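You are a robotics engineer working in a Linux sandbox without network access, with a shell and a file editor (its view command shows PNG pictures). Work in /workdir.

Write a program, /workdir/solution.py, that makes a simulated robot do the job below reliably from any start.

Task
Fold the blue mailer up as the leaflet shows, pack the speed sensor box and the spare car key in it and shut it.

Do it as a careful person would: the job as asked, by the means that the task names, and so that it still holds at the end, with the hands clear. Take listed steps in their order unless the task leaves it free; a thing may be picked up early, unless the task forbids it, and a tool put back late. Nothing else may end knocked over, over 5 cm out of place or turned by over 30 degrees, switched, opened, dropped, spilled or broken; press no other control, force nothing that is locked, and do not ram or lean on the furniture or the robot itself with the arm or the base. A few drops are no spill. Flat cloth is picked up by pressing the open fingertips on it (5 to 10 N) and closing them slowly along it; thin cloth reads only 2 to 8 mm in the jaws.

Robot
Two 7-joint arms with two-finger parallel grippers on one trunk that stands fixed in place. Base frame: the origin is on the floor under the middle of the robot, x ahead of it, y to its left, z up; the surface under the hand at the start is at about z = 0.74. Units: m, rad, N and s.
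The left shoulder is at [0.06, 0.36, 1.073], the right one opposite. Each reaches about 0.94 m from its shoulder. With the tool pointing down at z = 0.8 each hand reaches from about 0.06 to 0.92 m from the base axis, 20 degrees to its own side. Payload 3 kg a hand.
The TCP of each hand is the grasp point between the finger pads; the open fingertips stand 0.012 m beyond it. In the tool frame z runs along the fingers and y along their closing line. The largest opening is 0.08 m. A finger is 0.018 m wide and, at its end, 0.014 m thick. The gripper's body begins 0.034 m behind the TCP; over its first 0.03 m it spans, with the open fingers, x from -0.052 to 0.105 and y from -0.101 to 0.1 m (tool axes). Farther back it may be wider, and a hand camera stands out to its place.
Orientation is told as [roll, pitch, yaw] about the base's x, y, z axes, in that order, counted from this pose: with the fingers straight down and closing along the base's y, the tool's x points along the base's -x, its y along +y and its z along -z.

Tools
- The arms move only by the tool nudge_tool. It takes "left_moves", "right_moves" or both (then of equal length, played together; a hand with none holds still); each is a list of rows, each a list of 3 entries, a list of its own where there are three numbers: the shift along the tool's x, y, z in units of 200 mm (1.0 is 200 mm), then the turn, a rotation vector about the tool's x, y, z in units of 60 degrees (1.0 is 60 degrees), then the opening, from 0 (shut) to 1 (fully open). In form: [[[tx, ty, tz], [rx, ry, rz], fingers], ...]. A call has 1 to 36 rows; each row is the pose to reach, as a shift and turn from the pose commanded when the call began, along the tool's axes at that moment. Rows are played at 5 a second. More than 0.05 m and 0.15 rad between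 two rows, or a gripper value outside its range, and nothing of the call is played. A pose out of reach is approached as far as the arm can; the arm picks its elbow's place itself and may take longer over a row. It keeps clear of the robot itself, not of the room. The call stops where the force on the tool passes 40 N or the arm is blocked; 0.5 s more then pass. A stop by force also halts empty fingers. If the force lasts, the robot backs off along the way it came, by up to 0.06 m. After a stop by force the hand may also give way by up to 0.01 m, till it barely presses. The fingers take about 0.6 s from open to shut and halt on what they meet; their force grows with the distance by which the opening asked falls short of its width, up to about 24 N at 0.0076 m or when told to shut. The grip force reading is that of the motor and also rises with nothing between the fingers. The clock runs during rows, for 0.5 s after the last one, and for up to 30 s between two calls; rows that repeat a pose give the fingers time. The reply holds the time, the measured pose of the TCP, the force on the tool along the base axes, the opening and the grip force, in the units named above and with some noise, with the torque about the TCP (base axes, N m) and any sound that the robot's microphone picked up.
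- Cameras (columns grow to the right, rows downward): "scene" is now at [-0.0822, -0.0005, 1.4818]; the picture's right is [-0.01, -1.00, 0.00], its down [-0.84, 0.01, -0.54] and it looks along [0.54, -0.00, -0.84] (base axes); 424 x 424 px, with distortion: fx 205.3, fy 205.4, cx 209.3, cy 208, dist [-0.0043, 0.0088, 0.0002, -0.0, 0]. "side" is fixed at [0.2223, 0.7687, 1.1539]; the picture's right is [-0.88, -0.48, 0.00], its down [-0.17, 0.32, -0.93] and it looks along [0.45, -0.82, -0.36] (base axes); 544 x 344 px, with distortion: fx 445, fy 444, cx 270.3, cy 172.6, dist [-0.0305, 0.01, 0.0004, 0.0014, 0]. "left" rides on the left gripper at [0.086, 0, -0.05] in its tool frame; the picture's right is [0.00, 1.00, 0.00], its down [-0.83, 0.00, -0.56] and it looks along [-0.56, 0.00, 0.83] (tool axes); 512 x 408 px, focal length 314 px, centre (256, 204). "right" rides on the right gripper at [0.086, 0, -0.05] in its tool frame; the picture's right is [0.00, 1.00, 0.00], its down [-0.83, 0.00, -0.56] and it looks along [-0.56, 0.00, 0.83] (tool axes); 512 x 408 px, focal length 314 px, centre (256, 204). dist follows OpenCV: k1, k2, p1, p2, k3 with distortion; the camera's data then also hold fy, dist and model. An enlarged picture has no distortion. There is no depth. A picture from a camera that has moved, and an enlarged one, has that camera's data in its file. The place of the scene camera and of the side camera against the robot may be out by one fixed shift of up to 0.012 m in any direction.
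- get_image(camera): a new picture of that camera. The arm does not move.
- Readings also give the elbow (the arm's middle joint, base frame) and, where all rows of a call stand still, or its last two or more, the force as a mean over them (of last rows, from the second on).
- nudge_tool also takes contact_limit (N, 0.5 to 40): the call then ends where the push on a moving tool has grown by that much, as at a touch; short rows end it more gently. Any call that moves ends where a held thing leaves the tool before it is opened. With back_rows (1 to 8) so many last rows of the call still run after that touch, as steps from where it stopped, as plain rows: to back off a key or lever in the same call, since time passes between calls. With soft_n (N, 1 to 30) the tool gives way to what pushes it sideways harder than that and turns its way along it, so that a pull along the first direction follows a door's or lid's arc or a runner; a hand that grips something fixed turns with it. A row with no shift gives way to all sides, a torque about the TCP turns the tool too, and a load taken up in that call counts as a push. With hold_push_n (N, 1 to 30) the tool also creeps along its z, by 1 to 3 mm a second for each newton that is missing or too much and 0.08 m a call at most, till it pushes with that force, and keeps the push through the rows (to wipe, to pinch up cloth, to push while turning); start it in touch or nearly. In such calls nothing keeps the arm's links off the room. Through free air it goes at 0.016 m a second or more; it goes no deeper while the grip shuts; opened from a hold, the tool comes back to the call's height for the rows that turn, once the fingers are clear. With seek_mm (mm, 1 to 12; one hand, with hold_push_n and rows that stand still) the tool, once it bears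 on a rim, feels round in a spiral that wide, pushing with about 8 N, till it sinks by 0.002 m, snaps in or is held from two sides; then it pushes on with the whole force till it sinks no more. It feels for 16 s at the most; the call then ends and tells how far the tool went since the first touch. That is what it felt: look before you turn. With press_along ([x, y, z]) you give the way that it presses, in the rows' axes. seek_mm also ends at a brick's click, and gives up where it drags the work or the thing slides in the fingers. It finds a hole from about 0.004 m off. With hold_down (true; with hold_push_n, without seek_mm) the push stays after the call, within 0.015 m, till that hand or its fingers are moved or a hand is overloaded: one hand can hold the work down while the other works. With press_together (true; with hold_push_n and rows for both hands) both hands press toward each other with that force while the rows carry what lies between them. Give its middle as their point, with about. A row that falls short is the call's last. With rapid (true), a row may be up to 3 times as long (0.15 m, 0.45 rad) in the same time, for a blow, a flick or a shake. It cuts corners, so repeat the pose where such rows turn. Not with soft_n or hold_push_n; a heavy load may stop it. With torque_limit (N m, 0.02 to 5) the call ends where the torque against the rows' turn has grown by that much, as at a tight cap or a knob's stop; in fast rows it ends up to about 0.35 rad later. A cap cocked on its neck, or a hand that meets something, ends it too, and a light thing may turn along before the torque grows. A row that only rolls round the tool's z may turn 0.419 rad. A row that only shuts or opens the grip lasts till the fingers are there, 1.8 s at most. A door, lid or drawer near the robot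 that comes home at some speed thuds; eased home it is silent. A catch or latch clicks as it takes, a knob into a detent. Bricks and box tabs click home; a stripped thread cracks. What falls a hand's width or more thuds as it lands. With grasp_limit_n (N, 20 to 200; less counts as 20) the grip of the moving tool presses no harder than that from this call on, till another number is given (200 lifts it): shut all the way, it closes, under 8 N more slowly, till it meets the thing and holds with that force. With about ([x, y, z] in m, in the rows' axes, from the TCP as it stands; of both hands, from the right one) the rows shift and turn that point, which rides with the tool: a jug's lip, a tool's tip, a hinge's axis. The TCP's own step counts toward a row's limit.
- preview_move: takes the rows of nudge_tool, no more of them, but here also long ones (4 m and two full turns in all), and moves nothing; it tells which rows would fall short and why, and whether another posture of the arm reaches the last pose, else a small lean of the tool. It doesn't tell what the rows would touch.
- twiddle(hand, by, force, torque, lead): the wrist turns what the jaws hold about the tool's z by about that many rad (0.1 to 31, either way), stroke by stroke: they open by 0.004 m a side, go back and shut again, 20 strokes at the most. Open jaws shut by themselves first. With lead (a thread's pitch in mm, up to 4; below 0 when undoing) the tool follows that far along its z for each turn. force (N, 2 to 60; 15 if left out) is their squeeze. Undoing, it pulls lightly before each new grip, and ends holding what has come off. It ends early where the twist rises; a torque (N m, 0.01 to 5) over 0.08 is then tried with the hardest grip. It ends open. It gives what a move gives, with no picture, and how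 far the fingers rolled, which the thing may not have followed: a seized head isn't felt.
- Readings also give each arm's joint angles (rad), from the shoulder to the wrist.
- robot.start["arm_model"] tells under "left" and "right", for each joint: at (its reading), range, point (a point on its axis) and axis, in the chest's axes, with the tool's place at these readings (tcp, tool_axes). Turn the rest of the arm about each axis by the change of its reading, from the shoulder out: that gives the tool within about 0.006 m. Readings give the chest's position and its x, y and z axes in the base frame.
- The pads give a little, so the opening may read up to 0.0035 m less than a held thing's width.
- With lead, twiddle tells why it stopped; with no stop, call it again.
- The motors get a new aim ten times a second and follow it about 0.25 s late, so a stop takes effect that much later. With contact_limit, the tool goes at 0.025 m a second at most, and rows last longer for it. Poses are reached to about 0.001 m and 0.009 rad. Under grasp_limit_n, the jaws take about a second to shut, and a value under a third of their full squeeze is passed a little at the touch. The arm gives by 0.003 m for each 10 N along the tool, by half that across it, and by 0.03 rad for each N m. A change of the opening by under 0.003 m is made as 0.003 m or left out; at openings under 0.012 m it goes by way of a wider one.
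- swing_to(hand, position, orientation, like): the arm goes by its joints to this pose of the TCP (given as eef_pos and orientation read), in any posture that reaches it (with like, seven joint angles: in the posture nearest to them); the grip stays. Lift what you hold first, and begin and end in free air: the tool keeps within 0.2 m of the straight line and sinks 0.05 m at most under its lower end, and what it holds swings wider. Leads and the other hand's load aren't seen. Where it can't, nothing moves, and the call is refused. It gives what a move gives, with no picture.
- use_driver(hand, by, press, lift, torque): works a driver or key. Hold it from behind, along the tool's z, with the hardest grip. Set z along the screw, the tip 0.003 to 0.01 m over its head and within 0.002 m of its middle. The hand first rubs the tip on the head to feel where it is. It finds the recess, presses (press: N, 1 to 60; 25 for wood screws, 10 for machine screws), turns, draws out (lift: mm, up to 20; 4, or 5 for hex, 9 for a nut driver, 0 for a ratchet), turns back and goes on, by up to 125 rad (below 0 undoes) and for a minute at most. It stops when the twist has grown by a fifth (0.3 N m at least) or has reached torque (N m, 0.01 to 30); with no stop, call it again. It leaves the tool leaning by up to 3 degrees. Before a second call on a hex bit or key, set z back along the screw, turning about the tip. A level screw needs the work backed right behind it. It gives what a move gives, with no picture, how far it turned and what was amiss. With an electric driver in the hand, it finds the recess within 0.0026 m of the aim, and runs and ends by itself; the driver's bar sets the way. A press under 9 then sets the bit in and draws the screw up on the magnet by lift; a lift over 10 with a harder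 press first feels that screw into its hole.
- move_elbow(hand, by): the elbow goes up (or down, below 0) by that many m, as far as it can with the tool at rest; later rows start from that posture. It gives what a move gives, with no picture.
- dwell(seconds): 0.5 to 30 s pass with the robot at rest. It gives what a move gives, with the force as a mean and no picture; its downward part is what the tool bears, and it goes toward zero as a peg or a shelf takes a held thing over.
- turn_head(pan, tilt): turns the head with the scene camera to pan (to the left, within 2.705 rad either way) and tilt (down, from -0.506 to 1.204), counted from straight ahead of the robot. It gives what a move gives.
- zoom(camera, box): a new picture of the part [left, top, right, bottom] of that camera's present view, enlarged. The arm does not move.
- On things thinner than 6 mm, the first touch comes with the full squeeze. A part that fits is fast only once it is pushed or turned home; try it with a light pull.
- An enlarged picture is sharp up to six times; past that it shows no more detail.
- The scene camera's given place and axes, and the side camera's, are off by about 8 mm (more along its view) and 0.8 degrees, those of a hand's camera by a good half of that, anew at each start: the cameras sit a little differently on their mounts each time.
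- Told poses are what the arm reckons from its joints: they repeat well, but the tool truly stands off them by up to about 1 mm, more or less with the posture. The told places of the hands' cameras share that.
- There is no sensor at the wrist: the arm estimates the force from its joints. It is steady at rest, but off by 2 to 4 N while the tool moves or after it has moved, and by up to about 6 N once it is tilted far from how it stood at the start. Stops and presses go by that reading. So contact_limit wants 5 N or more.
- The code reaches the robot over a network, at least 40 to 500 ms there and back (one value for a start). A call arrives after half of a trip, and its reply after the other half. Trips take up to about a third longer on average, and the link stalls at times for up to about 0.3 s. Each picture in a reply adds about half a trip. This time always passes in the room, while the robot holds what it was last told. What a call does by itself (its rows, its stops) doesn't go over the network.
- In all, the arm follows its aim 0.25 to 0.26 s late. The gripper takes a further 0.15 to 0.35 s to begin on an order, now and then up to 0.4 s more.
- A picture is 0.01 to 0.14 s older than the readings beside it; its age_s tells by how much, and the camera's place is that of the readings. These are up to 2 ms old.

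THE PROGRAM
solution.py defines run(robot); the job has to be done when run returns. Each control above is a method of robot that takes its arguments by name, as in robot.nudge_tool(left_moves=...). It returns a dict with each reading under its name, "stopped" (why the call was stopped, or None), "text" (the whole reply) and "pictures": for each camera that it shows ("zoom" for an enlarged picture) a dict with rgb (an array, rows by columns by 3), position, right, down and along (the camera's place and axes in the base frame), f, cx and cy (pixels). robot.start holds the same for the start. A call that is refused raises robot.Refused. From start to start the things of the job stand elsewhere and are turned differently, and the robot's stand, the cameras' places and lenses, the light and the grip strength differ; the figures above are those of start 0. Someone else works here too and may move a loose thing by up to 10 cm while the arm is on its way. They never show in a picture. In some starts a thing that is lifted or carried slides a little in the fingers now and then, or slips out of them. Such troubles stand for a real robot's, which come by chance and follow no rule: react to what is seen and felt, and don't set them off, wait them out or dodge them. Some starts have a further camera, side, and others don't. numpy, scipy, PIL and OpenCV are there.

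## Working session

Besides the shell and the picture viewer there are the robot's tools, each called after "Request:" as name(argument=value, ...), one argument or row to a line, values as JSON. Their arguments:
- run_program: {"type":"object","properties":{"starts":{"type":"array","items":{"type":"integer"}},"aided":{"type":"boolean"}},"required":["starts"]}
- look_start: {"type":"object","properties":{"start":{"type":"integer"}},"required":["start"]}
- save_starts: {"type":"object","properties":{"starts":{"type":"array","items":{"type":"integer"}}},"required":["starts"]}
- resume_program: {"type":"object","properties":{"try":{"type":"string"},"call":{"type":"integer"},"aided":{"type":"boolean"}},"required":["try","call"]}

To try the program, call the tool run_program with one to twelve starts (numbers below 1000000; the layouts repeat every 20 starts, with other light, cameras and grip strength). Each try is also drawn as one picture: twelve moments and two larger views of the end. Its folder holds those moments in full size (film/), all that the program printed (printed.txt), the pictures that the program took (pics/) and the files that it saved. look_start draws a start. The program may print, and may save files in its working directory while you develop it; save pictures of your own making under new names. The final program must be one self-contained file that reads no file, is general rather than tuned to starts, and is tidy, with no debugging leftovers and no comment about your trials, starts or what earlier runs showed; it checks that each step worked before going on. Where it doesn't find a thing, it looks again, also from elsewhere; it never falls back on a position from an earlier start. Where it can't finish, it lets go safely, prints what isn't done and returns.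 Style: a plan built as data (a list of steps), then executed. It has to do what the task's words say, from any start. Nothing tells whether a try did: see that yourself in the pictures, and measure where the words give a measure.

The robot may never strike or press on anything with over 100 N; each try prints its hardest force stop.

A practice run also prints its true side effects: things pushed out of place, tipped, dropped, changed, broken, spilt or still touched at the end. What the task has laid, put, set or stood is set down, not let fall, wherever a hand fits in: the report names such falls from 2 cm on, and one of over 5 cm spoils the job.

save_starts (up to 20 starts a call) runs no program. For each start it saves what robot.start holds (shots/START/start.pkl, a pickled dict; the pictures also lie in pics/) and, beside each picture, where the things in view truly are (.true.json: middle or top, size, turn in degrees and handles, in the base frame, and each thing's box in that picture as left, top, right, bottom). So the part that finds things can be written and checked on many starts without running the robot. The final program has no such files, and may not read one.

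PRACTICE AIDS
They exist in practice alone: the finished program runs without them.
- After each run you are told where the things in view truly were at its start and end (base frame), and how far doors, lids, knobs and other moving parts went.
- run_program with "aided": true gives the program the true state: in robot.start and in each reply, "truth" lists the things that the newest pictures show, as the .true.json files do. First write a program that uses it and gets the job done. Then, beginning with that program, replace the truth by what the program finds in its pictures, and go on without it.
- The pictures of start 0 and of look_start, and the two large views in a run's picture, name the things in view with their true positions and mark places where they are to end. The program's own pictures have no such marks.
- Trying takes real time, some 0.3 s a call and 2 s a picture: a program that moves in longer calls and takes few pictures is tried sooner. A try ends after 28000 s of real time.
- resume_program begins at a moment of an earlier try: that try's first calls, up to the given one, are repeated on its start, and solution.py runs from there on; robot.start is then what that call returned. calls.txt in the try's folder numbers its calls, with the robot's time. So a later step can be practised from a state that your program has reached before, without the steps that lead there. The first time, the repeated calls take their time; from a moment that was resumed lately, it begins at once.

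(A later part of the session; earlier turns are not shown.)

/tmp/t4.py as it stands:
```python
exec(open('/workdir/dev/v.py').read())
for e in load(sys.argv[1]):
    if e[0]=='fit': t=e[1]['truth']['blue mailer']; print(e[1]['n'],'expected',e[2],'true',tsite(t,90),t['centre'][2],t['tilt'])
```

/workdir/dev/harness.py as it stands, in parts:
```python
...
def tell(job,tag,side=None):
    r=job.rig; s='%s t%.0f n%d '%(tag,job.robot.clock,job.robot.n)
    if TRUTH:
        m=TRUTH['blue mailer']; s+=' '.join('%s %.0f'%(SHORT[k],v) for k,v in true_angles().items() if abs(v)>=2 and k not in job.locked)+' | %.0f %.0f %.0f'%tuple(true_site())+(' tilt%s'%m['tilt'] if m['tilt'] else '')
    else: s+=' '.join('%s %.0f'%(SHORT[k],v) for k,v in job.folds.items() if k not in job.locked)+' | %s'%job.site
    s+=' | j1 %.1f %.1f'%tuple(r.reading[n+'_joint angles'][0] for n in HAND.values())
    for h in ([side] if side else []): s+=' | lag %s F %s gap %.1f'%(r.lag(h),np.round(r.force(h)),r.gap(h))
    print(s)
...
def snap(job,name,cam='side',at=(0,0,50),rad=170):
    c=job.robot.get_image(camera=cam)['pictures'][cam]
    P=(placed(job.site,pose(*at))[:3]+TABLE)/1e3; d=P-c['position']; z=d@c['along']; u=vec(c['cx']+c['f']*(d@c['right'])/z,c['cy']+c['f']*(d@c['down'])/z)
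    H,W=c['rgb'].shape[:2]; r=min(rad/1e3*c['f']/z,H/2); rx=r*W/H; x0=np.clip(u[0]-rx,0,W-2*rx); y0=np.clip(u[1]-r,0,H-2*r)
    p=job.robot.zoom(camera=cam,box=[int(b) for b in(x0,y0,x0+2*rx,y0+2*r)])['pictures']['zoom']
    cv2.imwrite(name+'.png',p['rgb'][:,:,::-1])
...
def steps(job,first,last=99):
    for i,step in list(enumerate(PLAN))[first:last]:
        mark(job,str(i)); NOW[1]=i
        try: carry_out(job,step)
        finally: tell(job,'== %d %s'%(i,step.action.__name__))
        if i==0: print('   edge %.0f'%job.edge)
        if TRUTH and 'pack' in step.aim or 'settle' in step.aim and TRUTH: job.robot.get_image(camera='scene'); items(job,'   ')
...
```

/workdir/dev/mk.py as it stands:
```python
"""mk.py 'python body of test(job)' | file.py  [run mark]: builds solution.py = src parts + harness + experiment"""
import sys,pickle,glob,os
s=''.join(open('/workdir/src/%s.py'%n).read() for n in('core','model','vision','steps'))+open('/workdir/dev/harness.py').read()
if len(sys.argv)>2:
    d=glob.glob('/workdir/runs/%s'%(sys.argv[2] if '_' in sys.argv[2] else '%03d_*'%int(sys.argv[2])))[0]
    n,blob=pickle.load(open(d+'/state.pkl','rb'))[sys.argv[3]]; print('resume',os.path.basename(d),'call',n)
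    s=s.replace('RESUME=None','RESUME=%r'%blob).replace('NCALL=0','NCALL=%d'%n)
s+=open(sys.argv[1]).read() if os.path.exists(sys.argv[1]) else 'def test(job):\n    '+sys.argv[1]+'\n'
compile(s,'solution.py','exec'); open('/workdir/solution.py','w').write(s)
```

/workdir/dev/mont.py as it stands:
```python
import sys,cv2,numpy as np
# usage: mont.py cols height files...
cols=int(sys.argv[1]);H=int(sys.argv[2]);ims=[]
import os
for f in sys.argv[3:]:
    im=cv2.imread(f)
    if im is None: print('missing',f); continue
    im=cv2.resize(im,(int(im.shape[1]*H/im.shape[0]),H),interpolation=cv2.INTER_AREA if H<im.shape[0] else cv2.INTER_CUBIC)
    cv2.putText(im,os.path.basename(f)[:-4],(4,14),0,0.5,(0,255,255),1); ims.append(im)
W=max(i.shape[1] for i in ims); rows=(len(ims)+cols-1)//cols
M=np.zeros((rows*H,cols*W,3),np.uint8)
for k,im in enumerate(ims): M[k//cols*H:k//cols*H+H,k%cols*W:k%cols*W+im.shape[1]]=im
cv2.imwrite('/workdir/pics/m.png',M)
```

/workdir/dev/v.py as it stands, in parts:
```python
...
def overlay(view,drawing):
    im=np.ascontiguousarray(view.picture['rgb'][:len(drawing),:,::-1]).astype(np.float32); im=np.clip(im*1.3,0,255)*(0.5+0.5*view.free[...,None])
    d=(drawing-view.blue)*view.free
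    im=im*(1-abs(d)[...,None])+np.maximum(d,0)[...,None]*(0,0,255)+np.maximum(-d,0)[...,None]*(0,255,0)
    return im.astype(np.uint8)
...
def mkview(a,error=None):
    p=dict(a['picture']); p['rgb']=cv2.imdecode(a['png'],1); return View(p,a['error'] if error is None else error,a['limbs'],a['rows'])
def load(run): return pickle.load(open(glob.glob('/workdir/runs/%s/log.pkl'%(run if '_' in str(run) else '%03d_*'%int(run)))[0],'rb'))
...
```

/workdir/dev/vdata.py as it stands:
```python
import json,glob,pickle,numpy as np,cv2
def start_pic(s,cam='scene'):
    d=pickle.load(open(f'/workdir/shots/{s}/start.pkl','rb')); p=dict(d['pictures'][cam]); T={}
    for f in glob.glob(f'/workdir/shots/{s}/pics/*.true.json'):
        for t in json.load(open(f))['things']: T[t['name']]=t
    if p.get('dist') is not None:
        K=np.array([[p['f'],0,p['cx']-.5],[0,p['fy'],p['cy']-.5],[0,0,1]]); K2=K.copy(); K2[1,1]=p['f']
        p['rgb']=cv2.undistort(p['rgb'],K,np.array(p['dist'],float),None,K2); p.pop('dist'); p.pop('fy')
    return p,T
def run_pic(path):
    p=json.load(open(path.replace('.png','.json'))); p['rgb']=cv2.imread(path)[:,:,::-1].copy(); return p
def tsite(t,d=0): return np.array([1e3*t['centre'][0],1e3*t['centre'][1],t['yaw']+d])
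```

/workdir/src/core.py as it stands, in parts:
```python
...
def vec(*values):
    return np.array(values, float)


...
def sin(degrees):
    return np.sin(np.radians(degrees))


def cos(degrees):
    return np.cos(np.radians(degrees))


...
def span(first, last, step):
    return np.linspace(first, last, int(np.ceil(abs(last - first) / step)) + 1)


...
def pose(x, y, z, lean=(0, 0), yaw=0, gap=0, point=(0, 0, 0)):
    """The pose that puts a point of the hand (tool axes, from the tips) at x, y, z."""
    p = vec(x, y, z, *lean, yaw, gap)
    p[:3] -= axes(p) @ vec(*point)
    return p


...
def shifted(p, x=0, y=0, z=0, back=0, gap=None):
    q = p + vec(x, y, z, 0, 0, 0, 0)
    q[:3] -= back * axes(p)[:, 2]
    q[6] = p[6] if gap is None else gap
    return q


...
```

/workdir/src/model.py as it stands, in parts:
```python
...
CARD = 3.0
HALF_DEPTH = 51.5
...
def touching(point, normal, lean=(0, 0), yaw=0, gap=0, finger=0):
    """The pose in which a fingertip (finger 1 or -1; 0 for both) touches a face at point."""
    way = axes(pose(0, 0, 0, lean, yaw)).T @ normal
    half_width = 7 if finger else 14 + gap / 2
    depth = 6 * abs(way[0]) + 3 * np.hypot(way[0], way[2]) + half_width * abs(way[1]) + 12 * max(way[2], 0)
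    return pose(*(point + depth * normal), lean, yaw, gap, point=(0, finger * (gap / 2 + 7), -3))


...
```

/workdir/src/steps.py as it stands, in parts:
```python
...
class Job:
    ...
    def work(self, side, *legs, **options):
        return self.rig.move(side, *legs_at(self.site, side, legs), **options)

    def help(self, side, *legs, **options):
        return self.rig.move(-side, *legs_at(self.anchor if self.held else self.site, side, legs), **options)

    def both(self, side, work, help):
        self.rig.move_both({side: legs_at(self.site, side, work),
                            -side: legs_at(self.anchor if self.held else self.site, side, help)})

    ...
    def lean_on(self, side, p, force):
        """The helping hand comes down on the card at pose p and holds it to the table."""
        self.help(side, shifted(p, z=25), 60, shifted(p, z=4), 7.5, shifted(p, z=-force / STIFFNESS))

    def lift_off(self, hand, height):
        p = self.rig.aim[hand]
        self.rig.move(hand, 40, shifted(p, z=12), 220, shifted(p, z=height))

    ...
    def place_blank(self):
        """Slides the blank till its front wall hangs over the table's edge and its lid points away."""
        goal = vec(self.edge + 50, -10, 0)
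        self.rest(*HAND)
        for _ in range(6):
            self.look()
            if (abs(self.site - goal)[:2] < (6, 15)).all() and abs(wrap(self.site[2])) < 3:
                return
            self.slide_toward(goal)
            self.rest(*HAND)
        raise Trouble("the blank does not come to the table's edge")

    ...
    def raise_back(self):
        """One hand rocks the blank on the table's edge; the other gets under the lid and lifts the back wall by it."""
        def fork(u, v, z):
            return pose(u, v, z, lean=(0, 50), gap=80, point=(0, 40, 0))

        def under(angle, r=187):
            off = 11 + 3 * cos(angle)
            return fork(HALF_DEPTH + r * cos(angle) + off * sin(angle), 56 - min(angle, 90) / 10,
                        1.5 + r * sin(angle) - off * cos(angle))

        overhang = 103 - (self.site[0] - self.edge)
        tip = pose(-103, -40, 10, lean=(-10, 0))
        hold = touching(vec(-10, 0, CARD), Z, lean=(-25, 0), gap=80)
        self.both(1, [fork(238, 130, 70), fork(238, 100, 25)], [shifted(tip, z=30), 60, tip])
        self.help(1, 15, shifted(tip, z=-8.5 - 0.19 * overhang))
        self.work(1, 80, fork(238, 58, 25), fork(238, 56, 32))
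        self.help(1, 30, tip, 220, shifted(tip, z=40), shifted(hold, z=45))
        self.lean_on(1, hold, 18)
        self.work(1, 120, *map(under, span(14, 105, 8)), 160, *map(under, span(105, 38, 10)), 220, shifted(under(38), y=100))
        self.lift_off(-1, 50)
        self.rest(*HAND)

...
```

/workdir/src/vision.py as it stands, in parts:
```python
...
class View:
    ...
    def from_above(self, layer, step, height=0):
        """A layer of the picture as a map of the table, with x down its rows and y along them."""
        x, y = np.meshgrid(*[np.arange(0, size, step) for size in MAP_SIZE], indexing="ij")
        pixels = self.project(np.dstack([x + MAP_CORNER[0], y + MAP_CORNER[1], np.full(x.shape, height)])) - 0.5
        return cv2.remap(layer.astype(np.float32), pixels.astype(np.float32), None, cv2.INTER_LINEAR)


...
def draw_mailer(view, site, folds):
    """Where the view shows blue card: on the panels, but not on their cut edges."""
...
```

Request:
resume_program(
  try="055_start2",
  call=94,
  aided=true,
)

```text
start 2: the program ran to its end; ended at 261 s after 42 calls; force stops 0; side effects: none; picture: runs/056_start2/film.png
truly, at the start (base frame, m): blue mailer middle [0.603, -0.074, 0.741], turned 109.0 degrees; speed sensor box middle [0.507, 0.34, 0.75], turned 98.0 degrees; blue mailer inside top [0.599, -0.075, 0.743], turned 109.0 degrees; spare car key middle [0.63, -0.375, 0.748], turned -103.0 degrees; blue mailer left back ear middle [0.562, -0.201, 0.741], turned to 0.0 degrees (shut 90.0, open 0.0); blue mailer left inner wall middle [0.663, -0.25, 0.741], turned to -0.0 degrees (shut 90.0, open 0.0); blue mailer left wall top middle [0.652, -0.219, 0.741], turned to -0.0 degrees (shut 90.0, open 0.0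); blue mailer left lid wing middle [0.481, -0.22, 0.741], turned to 0.0 degrees (shut 90.0, open 0.0); blue mailer right inner wall middle [0.543, 0.102, 0.741], turned to -0.0 degrees (shut 90.0, open 0.0); blue mailer left outer wall middle [0.641, -0.186, 0.741], turned to -0.0 degrees (shut 90.0, open 0.0); blue mailer right wall top middle [0.554, 0.071, 0.741], turned to -0.0 degrees (shut 90.0, open 0.0); blue mailer right outer wall middle [0.565, 0.039, 0.741], turned to -0.0 degrees (shut 90.0, open 0.0); blue mailer right back ear middle [0.492, 0.002, 0.741], turned to 0.0 degrees (shut 90.0, open 0.0); blue mailer back wall middle [0.525, -0.1, 0.741], turned to -0.0 degrees (shut 90.0, open 0.0); blue mailer lid middle [0.449, -0.126, 0.741], turned to -0.0 degrees (shut 90.0, open 0.0); blue mailer left front ear middle [0.714, -0.15, 0.741], turned to -0.0 degrees (shut 90.0, open 0.0)
truly, at the end (base frame, m): blue mailer middle [0.462, -0.014, 0.742], turned -94.0 degrees; speed sensor box middle [0.625, 0.44, 0.75], turned -180.0 degrees; blue mailer inside top [0.466, -0.015, 0.743], turned -94.0 degrees; spare car key middle [0.505, -0.441, 0.748], turned -90.0 degrees; blue mailer right inner wall middle [0.45, -0.2, 0.742], turned to 0.0 degrees (shut 90.0, open 0.0); blue mailer left inner wall middle [0.474, 0.171, 0.742], turned to 0.0 degrees (shut 90.0, open 0.0); blue mailer right wall top middle [0.452, -0.167, 0.742], turned to 0.0 degrees (shut 90.0, open 0.0); blue mailer left wall top middle [0.472, 0.138, 0.742], turned to 0.1 degrees (shut 90.0, open 0.0); blue mailer right back ear middle [0.535, -0.127, 0.742], turned to 0.5 degrees (shut 90.0, open 0.0); blue mailer right outer wall middle [0.454, -0.133, 0.742], turned to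 0.0 degrees (shut 90.0, open 0.0); blue mailer right lid wing middle [0.617, -0.124, 0.742], turned to 0.0 degrees (shut 90.0, open 0.0); blue mailer left outer wall middle [0.47, 0.104, 0.742], turned to 0.0 degrees (shut 90.0, open 0.0); blue mailer left back ear middle [0.55, 0.088, 0.742], turned to 0.8 degrees (shut 90.0, open 0.0); blue mailer right front ear middle [0.374, -0.116, 0.741], turned to 0.2 degrees (shut 90.0, open 0.0); blue mailer left front ear middle [0.389, 0.098, 0.741], turned to 0.8 degrees (shut 90.0, open 0.0); blue mailer left lid wing middle [0.631, 0.074, 0.742], turned to 0.1 degrees (shut 90.0, open 0.0)
truly, parts that move: blue mailer left back ear turns from 90 (shut) to 0 (open) degrees: 0 at the start, 0 to 2.1 on the way, 0.8 at the end; blue mailer left inner wall turns from 90 (shut) to 0 (open) degrees: -0 at the start, -0 to -0 on the way, 0 at the end; blue mailer left wall top turns from 90 (shut) to 0 (open) degrees: -0 at the start, -0 to 0.1 on the way, 0.1 at the end; blue mailer left lid wing turns from 90 (shut) to 0 (open) degrees: 0 at the start, 0 to 0.1 on the way, 0.1 at the end; blue mailer right inner wall turns from 90 (shut) to 0 (open) degrees: -0 at the start, -0 to -0 on the way, 0 at the end; blue mailer left outer wall turns from 90 (shut) to 0 (open) degrees: -0 at the start, -0 to 0.1 on the way, 0 at the end; blue mailer right wall top turns from 90 (shut) to 0 (open) degrees: -0 at the start, -0 to -0 on the way, 0 at the end; blue mailer right outer wall turns from 90 (shut) to 0 (open) degrees: -0 at the start, -0 to -0 on the way, 0 at the end
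   fit mis 0.000 err [ 1.  -0.8  0. ] 
   fit mis 0.002 err [ 1.6 -0.4 -0.1] 
   fit mis 0.000 err [ 1.1 -0.2 -0.3] 
   fit mis 0.002 err [ 1.7  0.1 -0.4] 
   fit mis 0.000 err [ 1.1 -0.3 -0.2] 
   fit mis 0.002 err [ 1.7  0.1 -0.4] 
   fit mis 0.000 err [ 1.1 -0.5  0.4] 
== 3 place_blank t231 n120  | 465 -10 -1 | j1 -0.1 0.0
   fit mis 0.000 err [ 0.2 -0.5  0.1] back 1
== 4 raise_back t259 n131  | 462 -14 -4 | j1 -0.1 0.0
HALT Trouble('the back stands at 1 degrees')
   at [('run', 1151), ('test', 1164), ('steps', 1142), ('carry_out', 1068)]
halt t259 n132  | 462 -14 -4 | j1 -0.1 0.0 | lag [-0.3  0.  -0.4] F [-1.  1. -0.] gap 39.9
halt t259 n132  | 462 -14 -4 | j1 -0.1 0.0 | lag [-0.1  0.2 -0.4] F [ 1. -0. -0.] gap 39.9
marks 3:95 4:120 end:136
```

```bash
cd /workdir && python3 /tmp/t4.py 56; ls runs/056_start2/film; tail -22 runs/056_start2/calls.txt | tr '\n' ';'; cat > /tmp/t5.py <<'E'
exec(open('/workdir/dev/v.py').read())
e=[x for x in load(56) if x[0]=='fit'][-1]; v=mkview(e[1])
L=v.from_above(v.light,1); W=v.from_above(v.wood,1)
for y in(-200,180):
    print(y,[(x,int(np.median(L[x-250,y+560:y+580])),round(float(np.median(W[x-250,y+560:y+580])),1)) for x in range(390,426,2)])
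cv2.imwrite('/workdir/pics/m.png',cv2.resize(overlay(v,draw_mailer(v,*e[-1])),None,fx=2,fy=2))
E
python3 /tmp/t5.py
```

```text
99 expected [464.7 -10.    0. ] true [474. -10.  -3.] 0.742 0
101 expected [475.  -10.8  -3. ] true [474. -10.  -3.] 0.742 0
106 expected [464.7 -10.    0. ] true [470. -10.  -1.] 0.742 0
108 expected [471.1 -10.2  -1.3] true [470. -10.  -1.] 0.742 0
113 expected [464.7 -10.    0. ] true [470. -10.  -1.] 0.742 0
115 expected [471.1 -10.3  -1.2] true [470. -10.  -1.] 0.742 0
120 expected [464.7 -10.    0. ] true [465. -10.  -1.] 0.742 0
131 expected [466.1 -10.5  -0.6] true [462. -14.  -4.] 0.742 0
00_0s.png
01_21s.png
02_38s.png
03_58s.png
04_77s.png
05_102s.png
06_122s.png
07_152s.png
08_185s.png
09_227s.png
10_256s.png
11_261s.png
115 220.5 s zoom;116 227.3 s nudge_tool;117 229.5 s nudge_tool;118 230.4 s swing_to;119 231.2 s swing_to;120 231.4 s zoom;121 234.8 s nudge_tool;122 236.8 s nudge_tool;123 238.3 s nudge_tool;124 240.5 s nudge_tool;125 243.2 s nudge_tool;126 251.1 s nudge_tool;127 252.4 s nudge_tool;128 255.6 s nudge_tool;129 256.6 s swing_to;130 258.8 s swing_to;131 259.0 s zoom;132 259.6 s get_image;133 259.8 s get_image;134 260.1 s zoom;135 260.3 s get_image;136 260.5 s zoom;-200 [(390, 74, 0.1), (392, 74, 0.1), (394, 74, 0.1), (396, 73, 0.2), (398, 68, 0.5), (400, 43, 1.0), (402, 40, 1.0), (404, 55, 0.2), (406, 91, 0.0), (408, 90, 0.0), (410, 89, 0.0), (412, 88, 0.0), (414, 87, 0.0), (416, 87, 0.0), (418, 86, 0.0), (420, 86, 0.0), (422, 85, 0.0), (424, 86, 0.0)]
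180 [(390, 66, 0.3), (392, 67, 0.3), (394, 67, 0.3), (396, 67, 0.3), (398, 65, 0.6), (400, 47, 1.0), (402, 45, 1.0), (404, 45, 1.0), (406, 44, 1.0), (408, 46, 1.0), (410, 47, 1.0), (412, 45, 1.0), (414, 56, 1.0), (416, 98, 1.0), (418, 112, 1.0), (420, 106, 1.0), (422, 108, 1.0), (424, 102, 1.0)]
```

View /workdir/pics/m.png

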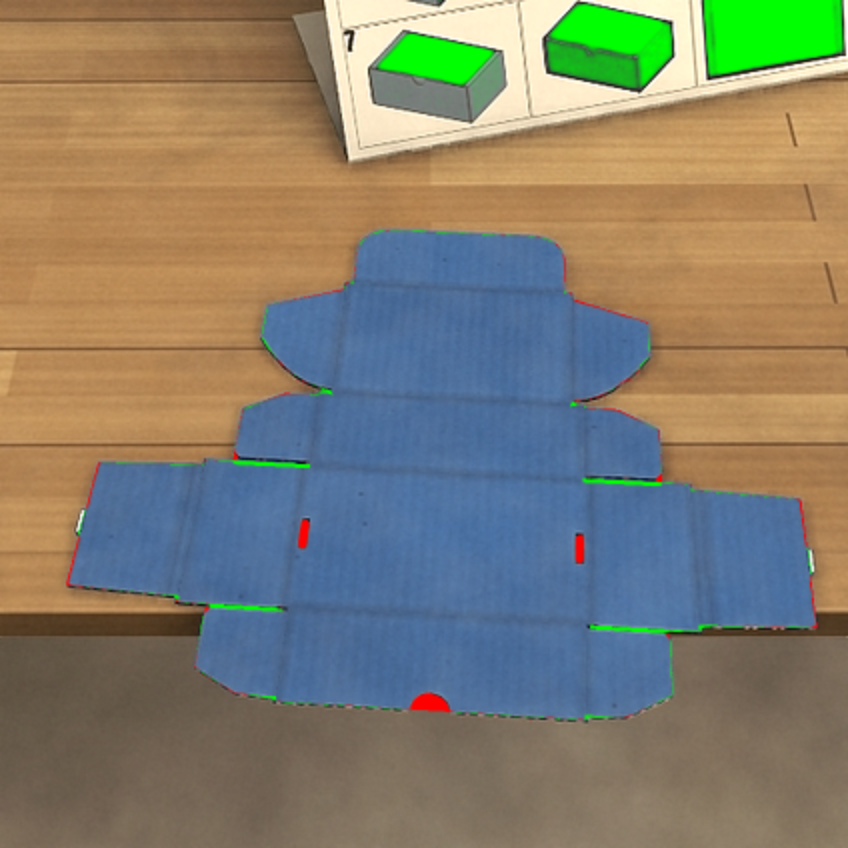

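```bash
cd /workdir && cat >> dev/harness.py <<'E'
def traced(job,cam='side',at=(60,0,30),rad=230,every=1,hands=(1,-1)):
    """snapshot + truth after every play"""
    play=job.rig.play; k=[0]
    def p(paths,**o):
        r=play(paths,**o); k[0]+=1
        if k[0]%every==0: snap(job,'t%02d'%k[0],cam,at,rad)
        else: job.robot.get_image(camera='scene')
        tell(job,'  t%02d'%k[0],list(paths)[0]); return r
    job.rig.play=p
E
python3 dev/mk.py 'traced(job); steps(job,4,5)' 56 4
```

```text
resume 056_start2 call 120
```

Request:
resume_program(
  try="056_start2",
  call=120,
  aided=true,
)

```text
start 2: the program ran to its end; ended at 264 s after 33 calls; force stops 0; side effects: none; picture: runs/057_start2/film.png
truly, at the start (base frame, m): blue mailer middle [0.603, -0.074, 0.741], turned 109.0 degrees; speed sensor box middle [0.507, 0.34, 0.75], turned 98.0 degrees; blue mailer inside top [0.599, -0.075, 0.743], turned 109.0 degrees; spare car key middle [0.63, -0.375, 0.748], turned -103.0 degrees; blue mailer left back ear middle [0.562, -0.201, 0.741], turned to 0.0 degrees (shut 90.0, open 0.0); blue mailer left inner wall middle [0.663, -0.25, 0.741], turned to -0.0 degrees (shut 90.0, open 0.0); blue mailer left wall top middle [0.652, -0.219, 0.741], turned to -0.0 degrees (shut 90.0, open 0.0); blue mailer left lid wing middle [0.481, -0.22, 0.741], turned to 0.0 degrees (shut 90.0, open 0.0); blue mailer right inner wall middle [0.543, 0.102, 0.741], turned to -0.0 degrees (shut 90.0, open 0.0); blue mailer left outer wall middle [0.641, -0.186, 0.741], turned to -0.0 degrees (shut 90.0, open 0.0); blue mailer right wall top middle [0.554, 0.071, 0.741], turned to -0.0 degrees (shut 90.0, open 0.0); blue mailer right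 outer wall middle [0.565, 0.039, 0.741], turned to -0.0 degrees (shut 90.0, open 0.0); blue mailer right back ear middle [0.492, 0.002, 0.741], turned to 0.0 degrees (shut 90.0, open 0.0); blue mailer back wall middle [0.525, -0.1, 0.741], turned to -0.0 degrees (shut 90.0, open 0.0); blue mailer lid middle [0.449, -0.126, 0.741], turned to -0.0 degrees (shut 90.0, open 0.0); blue mailer left front ear middle [0.714, -0.15, 0.741], turned to -0.0 degrees (shut 90.0, open 0.0)
truly, at the end (base frame, m): blue mailer middle [0.462, -0.014, 0.742], turned -94.0 degrees; speed sensor box middle [0.625, 0.44, 0.75], turned -180.0 degrees; blue mailer inside top [0.466, -0.014, 0.743], turned -94.0 degrees; spare car key middle [0.505, -0.441, 0.748], turned -90.0 degrees; blue mailer right inner wall middle [0.45, -0.2, 0.742], turned to 0.0 degrees (shut 90.0, open 0.0); blue mailer left inner wall middle [0.474, 0.171, 0.742], turned to 0.1 degrees (shut 90.0, open 0.0); blue mailer right wall top middle [0.452, -0.167, 0.742], turned to 0.1 degrees (shut 90.0, open 0.0); blue mailer left wall top middle [0.472, 0.138, 0.742], turned to 0.1 degrees (shut 90.0, open 0.0); blue mailer right back ear middle [0.535, -0.127, 0.742], turned to 0.5 degrees (shut 90.0, open 0.0); blue mailer right outer wall middle [0.454, -0.133, 0.742], turned to 0.1 degrees (shut 90.0, open 0.0); blue mailer right lid wing middle [0.618, -0.124, 0.742], turned to 0.1 degrees (shut 90.0, open 0.0); blue mailer left outer wall middle [0.47, 0.105, 0.742], turned to 0.0 degrees (shut 90.0, open 0.0); blue mailer left back ear middle [0.55, 0.088, 0.742], turned to 0.7 degrees (shut 90.0, open 0.0); blue mailer right front ear middle [0.375, -0.116, 0.741], turned to 0.2 degrees (shut 90.0,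 open 0.0); blue mailer left front ear middle [0.389, 0.098, 0.741], turned to 0.8 degrees (shut 90.0, open 0.0); blue mailer left lid wing middle [0.631, 0.074, 0.742], turned to 0.1 degrees (shut 90.0, open 0.0)
truly, parts that move: blue mailer left back ear turns from 90 (shut) to 0 (open) degrees: 0 at the start, 0 to 0.8 on the way, 0.7 at the end; blue mailer left inner wall turns from 90 (shut) to 0 (open) degrees: -0 at the start, -0 to 0.1 on the way, 0.1 at the end; blue mailer left wall top turns from 90 (shut) to 0 (open) degrees: -0 at the start, -0 to 0.1 on the way, 0.1 at the end; blue mailer left lid wing turns from 90 (shut) to 0 (open) degrees: 0 at the start, 0 to 0.1 on the way, 0.1 at the end; blue mailer right inner wall turns from 90 (shut) to 0 (open) degrees: -0 at the start, -0 to -0 on the way, 0 at the end; blue mailer left outer wall turns from 90 (shut) to 0 (open) degrees: -0 at the start, -0 to -0 on the way, 0 at the end; blue mailer right wall top turns from 90 (shut) to 0 (open) degrees: -0 at the start, -0 to 0.1 on the way, 0.1 at the end; blue mailer right outer wall turns from 90 (shut) to 0 (open) degrees: -0 at the start, -0 to 0.1 on the way, 0.1 at the end
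  t01 t235 n124  | 465 -10 -1 | j1 0.0 0.7 | lag [ 0.2 -0.3 -0.1] F [-2.  1. -1.] gap 79.8
  t02 t237 n127 front -3 | 464 -11 -1 tilt10 | j1 0.0 0.8 | lag [ 0.1 -0.3 -0.1] F [-0. -0.  2.] gap 0.0
  t03 t239 n130 front -3 | 464 -11 -1 tilt10 | j1 0.1 0.8 | lag [ 0.2 -0.3 -0.6] F [-1.  0. -1.] gap 79.8
  t04 t242 n133  | 463 -13 -3 tilt7 | j1 0.1 0.8 | lag [0.1 0.6 0.5] F [-1. -0.  0.] gap 79.6
  t05 t245 n136  | 462 -14 -4 | j1 0.1 1.3 | lag [-0.2  0.1  6.4] F [-1. -2. 16.] gap 79.8
  t06 t253 n139  | 462 -14 -4 | j1 -0.1 1.3 | lag [-0.  -0.5 -0.4] F [-2.  0. -2.] gap 79.8
  t07 t255 n142  | 462 -14 -4 | j1 -0.1 1.3 | lag [-0.7  0.4 -0.4] F [ 0. -0. -1.] gap 79.6
  t08 t259 n145  | 462 -14 -4 | j1 -0.1 0.4 | lag [-0.5  0.5 -0.3] F [-0.  1.  0.] gap 39.9
   fit mis 0.000 err [ 0.4 -0.3  0.1] back 1
== 4 raise_back t262 n148  | 462 -14 -4 | j1 -0.1 0.0
HALT Trouble('the back stands at 1 degrees')
   at [('run', 1151), ('test', 1173), ('steps', 1142), ('carry_out', 1068)]
halt t262 n149  | 462 -14 -4 | j1 -0.1 0.0 | lag [-0.5  0.5 -0.3] F [-1.  0. -0.] gap 39.9
halt t262 n149  | 462 -14 -4 | j1 -0.1 0.0 | lag [0.5 0.4 0.1] F [ 0. -1.  0.] gap 39.9
marks 4:121 end:153
```

```bash
cd /workdir && python3 dev/mont.py 3 344 runs/057_start2/t0[1-6].png
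```

```text
(no output)
```

View /workdir/pics/m.png

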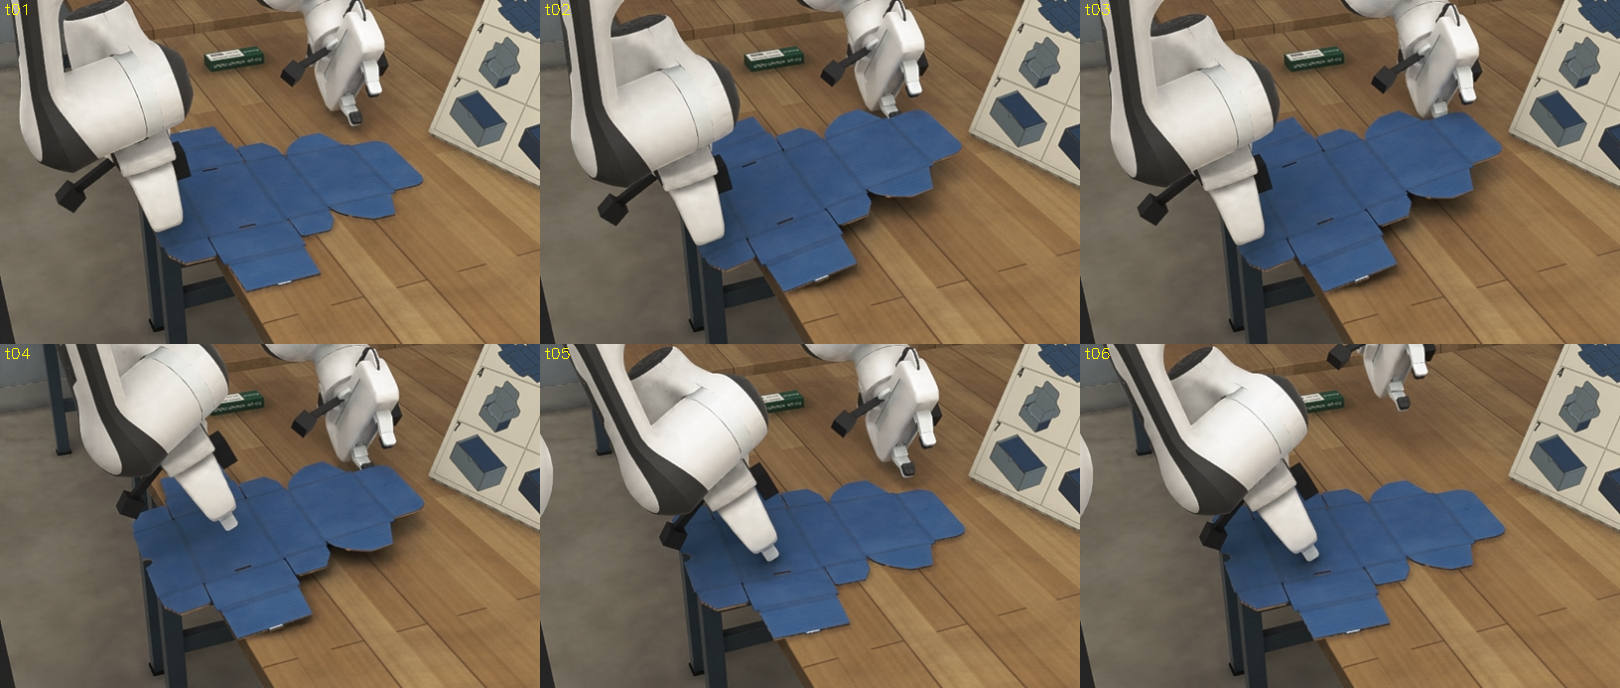

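```bash
cd /workdir && python3 - <<'E'
s=open('src/steps.py').read()
a=s.index("        def fork(u, v, z):"); b=s.index("        self.lift_off(-1, 50)")
s=s[:a]+'''        def fork(u, v, z, lean=68):
            return pose(u, v, z, lean=(0, lean), gap=80, point=(0, 40, 0))

        def under(angle, r=187):
            off = 11 + 3 * cos(angle)
            return fork(HALF_DEPTH + r * cos(angle) + off * sin(angle), 52 - min(angle, 90) / 18,
                        1.5 + r * sin(angle) - off * cos(angle), np.interp(angle, (25, 55), (68, 50)))

        overhang = 103 - (self.site[0] - self.edge)
        tip = pose(-103, -40, 10, lean=(-10, 0))
        hold = touching(vec(-10, 0, CARD), Z, lean=(-25, 0), gap=80)
        self.both(1, [fork(238, 130, 90), fork(238, 100, 47)], [shifted(tip, z=30), 60, tip])
        self.help(1, 15, shifted(tip, z=-7 - 0.31 * overhang))
        self.work(1, 80, fork(238, 52, 47), fork(238, 52, 50))
        self.help(1, 15, tip, 220, shifted(tip, z=50), shifted(hold, z=55))
        self.lean_on(1, hold, 18)
        self.work(1, 120, *map(under, span(22, 105, 8)), 160, *map(under, span(105, 38, 10)), 220, shifted(under(38), y=100))
'''+s[b:]
s=s.replace("goal = vec(self.edge + 50, -10, 0)","goal = vec(self.edge + 45, -10, 0)").replace("< (6, 15)).all()","< (8, 15)).all()")
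open('src/steps.py','w').write(s)
E
python3 dev/mk.py 'job.look(); steps(job,4)' 56 4
```

```text
resume 056_start2 call 120
```

Request:
resume_program(
  try="056_start2",
  call=120,
  aided=true,
)

```text
start 2: the program ran to its end; ended at 446 s after 69 calls; force stops 0; side effects: pp mailer front is still touched; picture: runs/058_start2/film.png
truly, at the start (base frame, m): blue mailer middle [0.603, -0.074, 0.741], turned 109.0 degrees; speed sensor box middle [0.507, 0.34, 0.75], turned 98.0 degrees; blue mailer inside top [0.599, -0.075, 0.743], turned 109.0 degrees; spare car key middle [0.63, -0.375, 0.748], turned -103.0 degrees; blue mailer left back ear middle [0.562, -0.201, 0.741], turned to 0.0 degrees (shut 90.0, open 0.0); blue mailer left inner wall middle [0.663, -0.25, 0.741], turned to -0.0 degrees (shut 90.0, open 0.0); blue mailer left wall top middle [0.652, -0.219, 0.741], turned to -0.0 degrees (shut 90.0, open 0.0); blue mailer left lid wing middle [0.481, -0.22, 0.741], turned to 0.0 degrees (shut 90.0, open 0.0); blue mailer right inner wall middle [0.543, 0.102, 0.741], turned to -0.0 degrees (shut 90.0, open 0.0); blue mailer left outer wall middle [0.641, -0.186, 0.741], turned to -0.0 degrees (shut 90.0, open 0.0); blue mailer right wall top middle [0.554, 0.071, 0.741], turned to -0.0 degrees (shut 90.0, open 0.0); blue mailer right outer wall middle [0.565, 0.039, 0.741], turned to -0.0 degrees (shut 90.0, open 0.0); blue mailer right back ear middle [0.492, 0.002, 0.741], turned to 0.0 degrees (shut 90.0, open 0.0); blue mailer back wall middle [0.525, -0.1, 0.741], turned to -0.0 degrees (shut 90.0, open 0.0); blue mailer lid middle [0.449, -0.126, 0.741], turned to -0.0 degrees (shut 90.0, open 0.0);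 blue mailer left front ear middle [0.714, -0.15, 0.741], turned to -0.0 degrees (shut 90.0, open 0.0)
truly, at the end (base frame, m): blue mailer middle [0.582, 0.0, 0.742], turned -90.0 degrees; speed sensor box middle [0.625, 0.44, 0.75], turned -180.0 degrees; blue mailer inside top [0.586, 0.0, 0.743], turned -90.0 degrees; spare car key middle [0.505, -0.441, 0.748], turned -90.0 degrees; blue mailer left front ear middle [0.552, 0.085, 0.771], turned to 91.3 degrees (shut 90.0, open 0.0); blue mailer front wall middle [0.529, 0.0, 0.772], turned to 87.8 degrees (shut 90.0, open 0.0); blue mailer left back ear middle [0.613, 0.086, 0.772], turned to 87.5 degrees (shut 90.0, open 0.0); blue mailer left outer wall middle [0.582, 0.119, 0.742], turned to 0.5 degrees (shut 90.0, open 0.0); blue mailer back wall middle [0.635, 0.0, 0.772], turned to 85.7 degrees (shut 90.0, open 0.0); blue mailer left wall top middle [0.582, 0.153, 0.742], turned to 0.1 degrees (shut 90.0, open 0.0); blue mailer right front ear middle [0.551, -0.084, 0.771], turned to 92.9 degrees (shut 90.0, open 0.0); blue mailer lid middle [0.642, 0.0, 0.852], turned to -0.9 degrees (shut 90.0, open 0.0); blue mailer left lid wing middle [0.643, 0.099, 0.852], turned to -1.2 degrees (shut 90.0, open 0.0); blue mailer left inner wall middle [0.582, 0.186, 0.742], turned to 0.0 degrees (shut 90.0, open 0.0); blue mailer right back ear middle [0.616, -0.097, 0.772], turned to 57.3 degrees (shut 90.0, open 0.0); blue mailer right outer wall middle [0.581, -0.119, 0.742], turned to 0.2 degrees (shut 90.0, open 0.0)
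truly, parts that move: blue mailer left back ear turns from 90 (shut) to 0 (open) degrees: 0 at the start, -30.5 to 150.5 on the way, 87.5 at the end; blue mailer left inner wall turns from 90 (shut) to 0 (open) degrees: -0 at the start, -0 to -0 on the way, 0 at the end; blue mailer left wall top turns from 90 (shut) to 0 (open) degrees: -0 at the start, -0 to 0.1 on the way, 0.1 at the end; blue mailer left lid wing turns from 90 (shut) to 0 (open) degrees: 0 at the start, -1.2 to 0.1 on the way, -1.2 at the end; blue mailer right inner wall turns from 90 (shut) to 0 (open) degrees: -0 at the start, -0 to 0.3 on the way, 0.2 at the end; blue mailer left outer wall turns from 90 (shut) to 0 (open) degrees: -0 at the start, -0 to 0.5 on the way, 0.5 at the end; blue mailer right wall top turns from 90 (shut) to 0 (open) degrees: -0 at the start, -0.3 to -0 on the way, -0.3 at the end; blue mailer right outer wall turns from 90 (shut) to 0 (open) degrees: -0 at the start, -0 to 0.2 on the way, 0.2 at the end
   fit mis 0.000 err [ 1.1 -0.5  0.4] 
   fit mis 0.001 err [ 0.5 -0.4 -0.1] back 1
== 4 raise_back t261 n133 back 40 | 459 -10 0 | j1 -0.0 0.1
   fit mis 0.001 err [ 1.3  0.2 -0.1] back 0 front -1
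== 5 fold_front t297 n143 front 76 back 39 | 462 -10 -1 | j1 0.0 0.0
   fit mis 0.001 err [ 1.  -0.   0.1] back 1 front -1 bearL -3 bearR -3
== 6 fold_back t336 n154 front 76 back 87 bearL -13 bearR -13 | 462 -10 -1 | j1 0.1 0.0
   fit mis 0.001 err [ 1.5 -0.1 -0.3] back 1 front -1 bearL -4 bearR -3
== 7 move_in t349 n160 front 88 back 84 bearL -13 bearR -13 | 580 0 0 | j1 0.1 0.6
   fit mis 0.001 err [ 2.2 -0.9  0. ] back -0 front -1 bearL 0 bearR -4 fearL -1
== 8 fold_ears t388 n169 front 88 back 71 fearL 91 bearL 88 bearR -13 | 580 0 0 | j1 -0.0 0.6
   fit mis 0.000 err [ 1.7 -0.9 -0. ] back -1 front -1 bearL -1 bearR -3 fearL -1
   fit mis 0.000 err [ 1.9 -0.4 -0.6] back -1 front -1 bearL -1 bearR 0 fearL -1 fearR -2
== 9 fold_ears t443 n184 front 88 back 86 fearL 91 bearL 88 fearR 93 bearR 57 | 582 0 0 | j1 0.1 -0.0
HALT Trouble('the right back ear stands at 57 degrees')
   at [('run', 1151), ('test', 1173), ('steps', 1142), ('carry_out', 1068)]
halt t443 n185 front 88 back 86 fearL 91 bearL 88 fearR 93 bearR 57 | 582 0 0 | j1 0.1 -0.0 | lag [-0.2 -0.   1.7] F [-1.  2.  4.] gap 2.9
halt t443 n185 front 88 back 86 fearL 91 bearL 88 fearR 93 bearR 57 | 582 0 0 | j1 0.1 -0.0 | lag [ 0.3  0.1 -0.3] F [ 2. -0.  1.] gap 39.9
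marks 4:122 5:133 6:143 7:154 8:160 9:169 end:189
```

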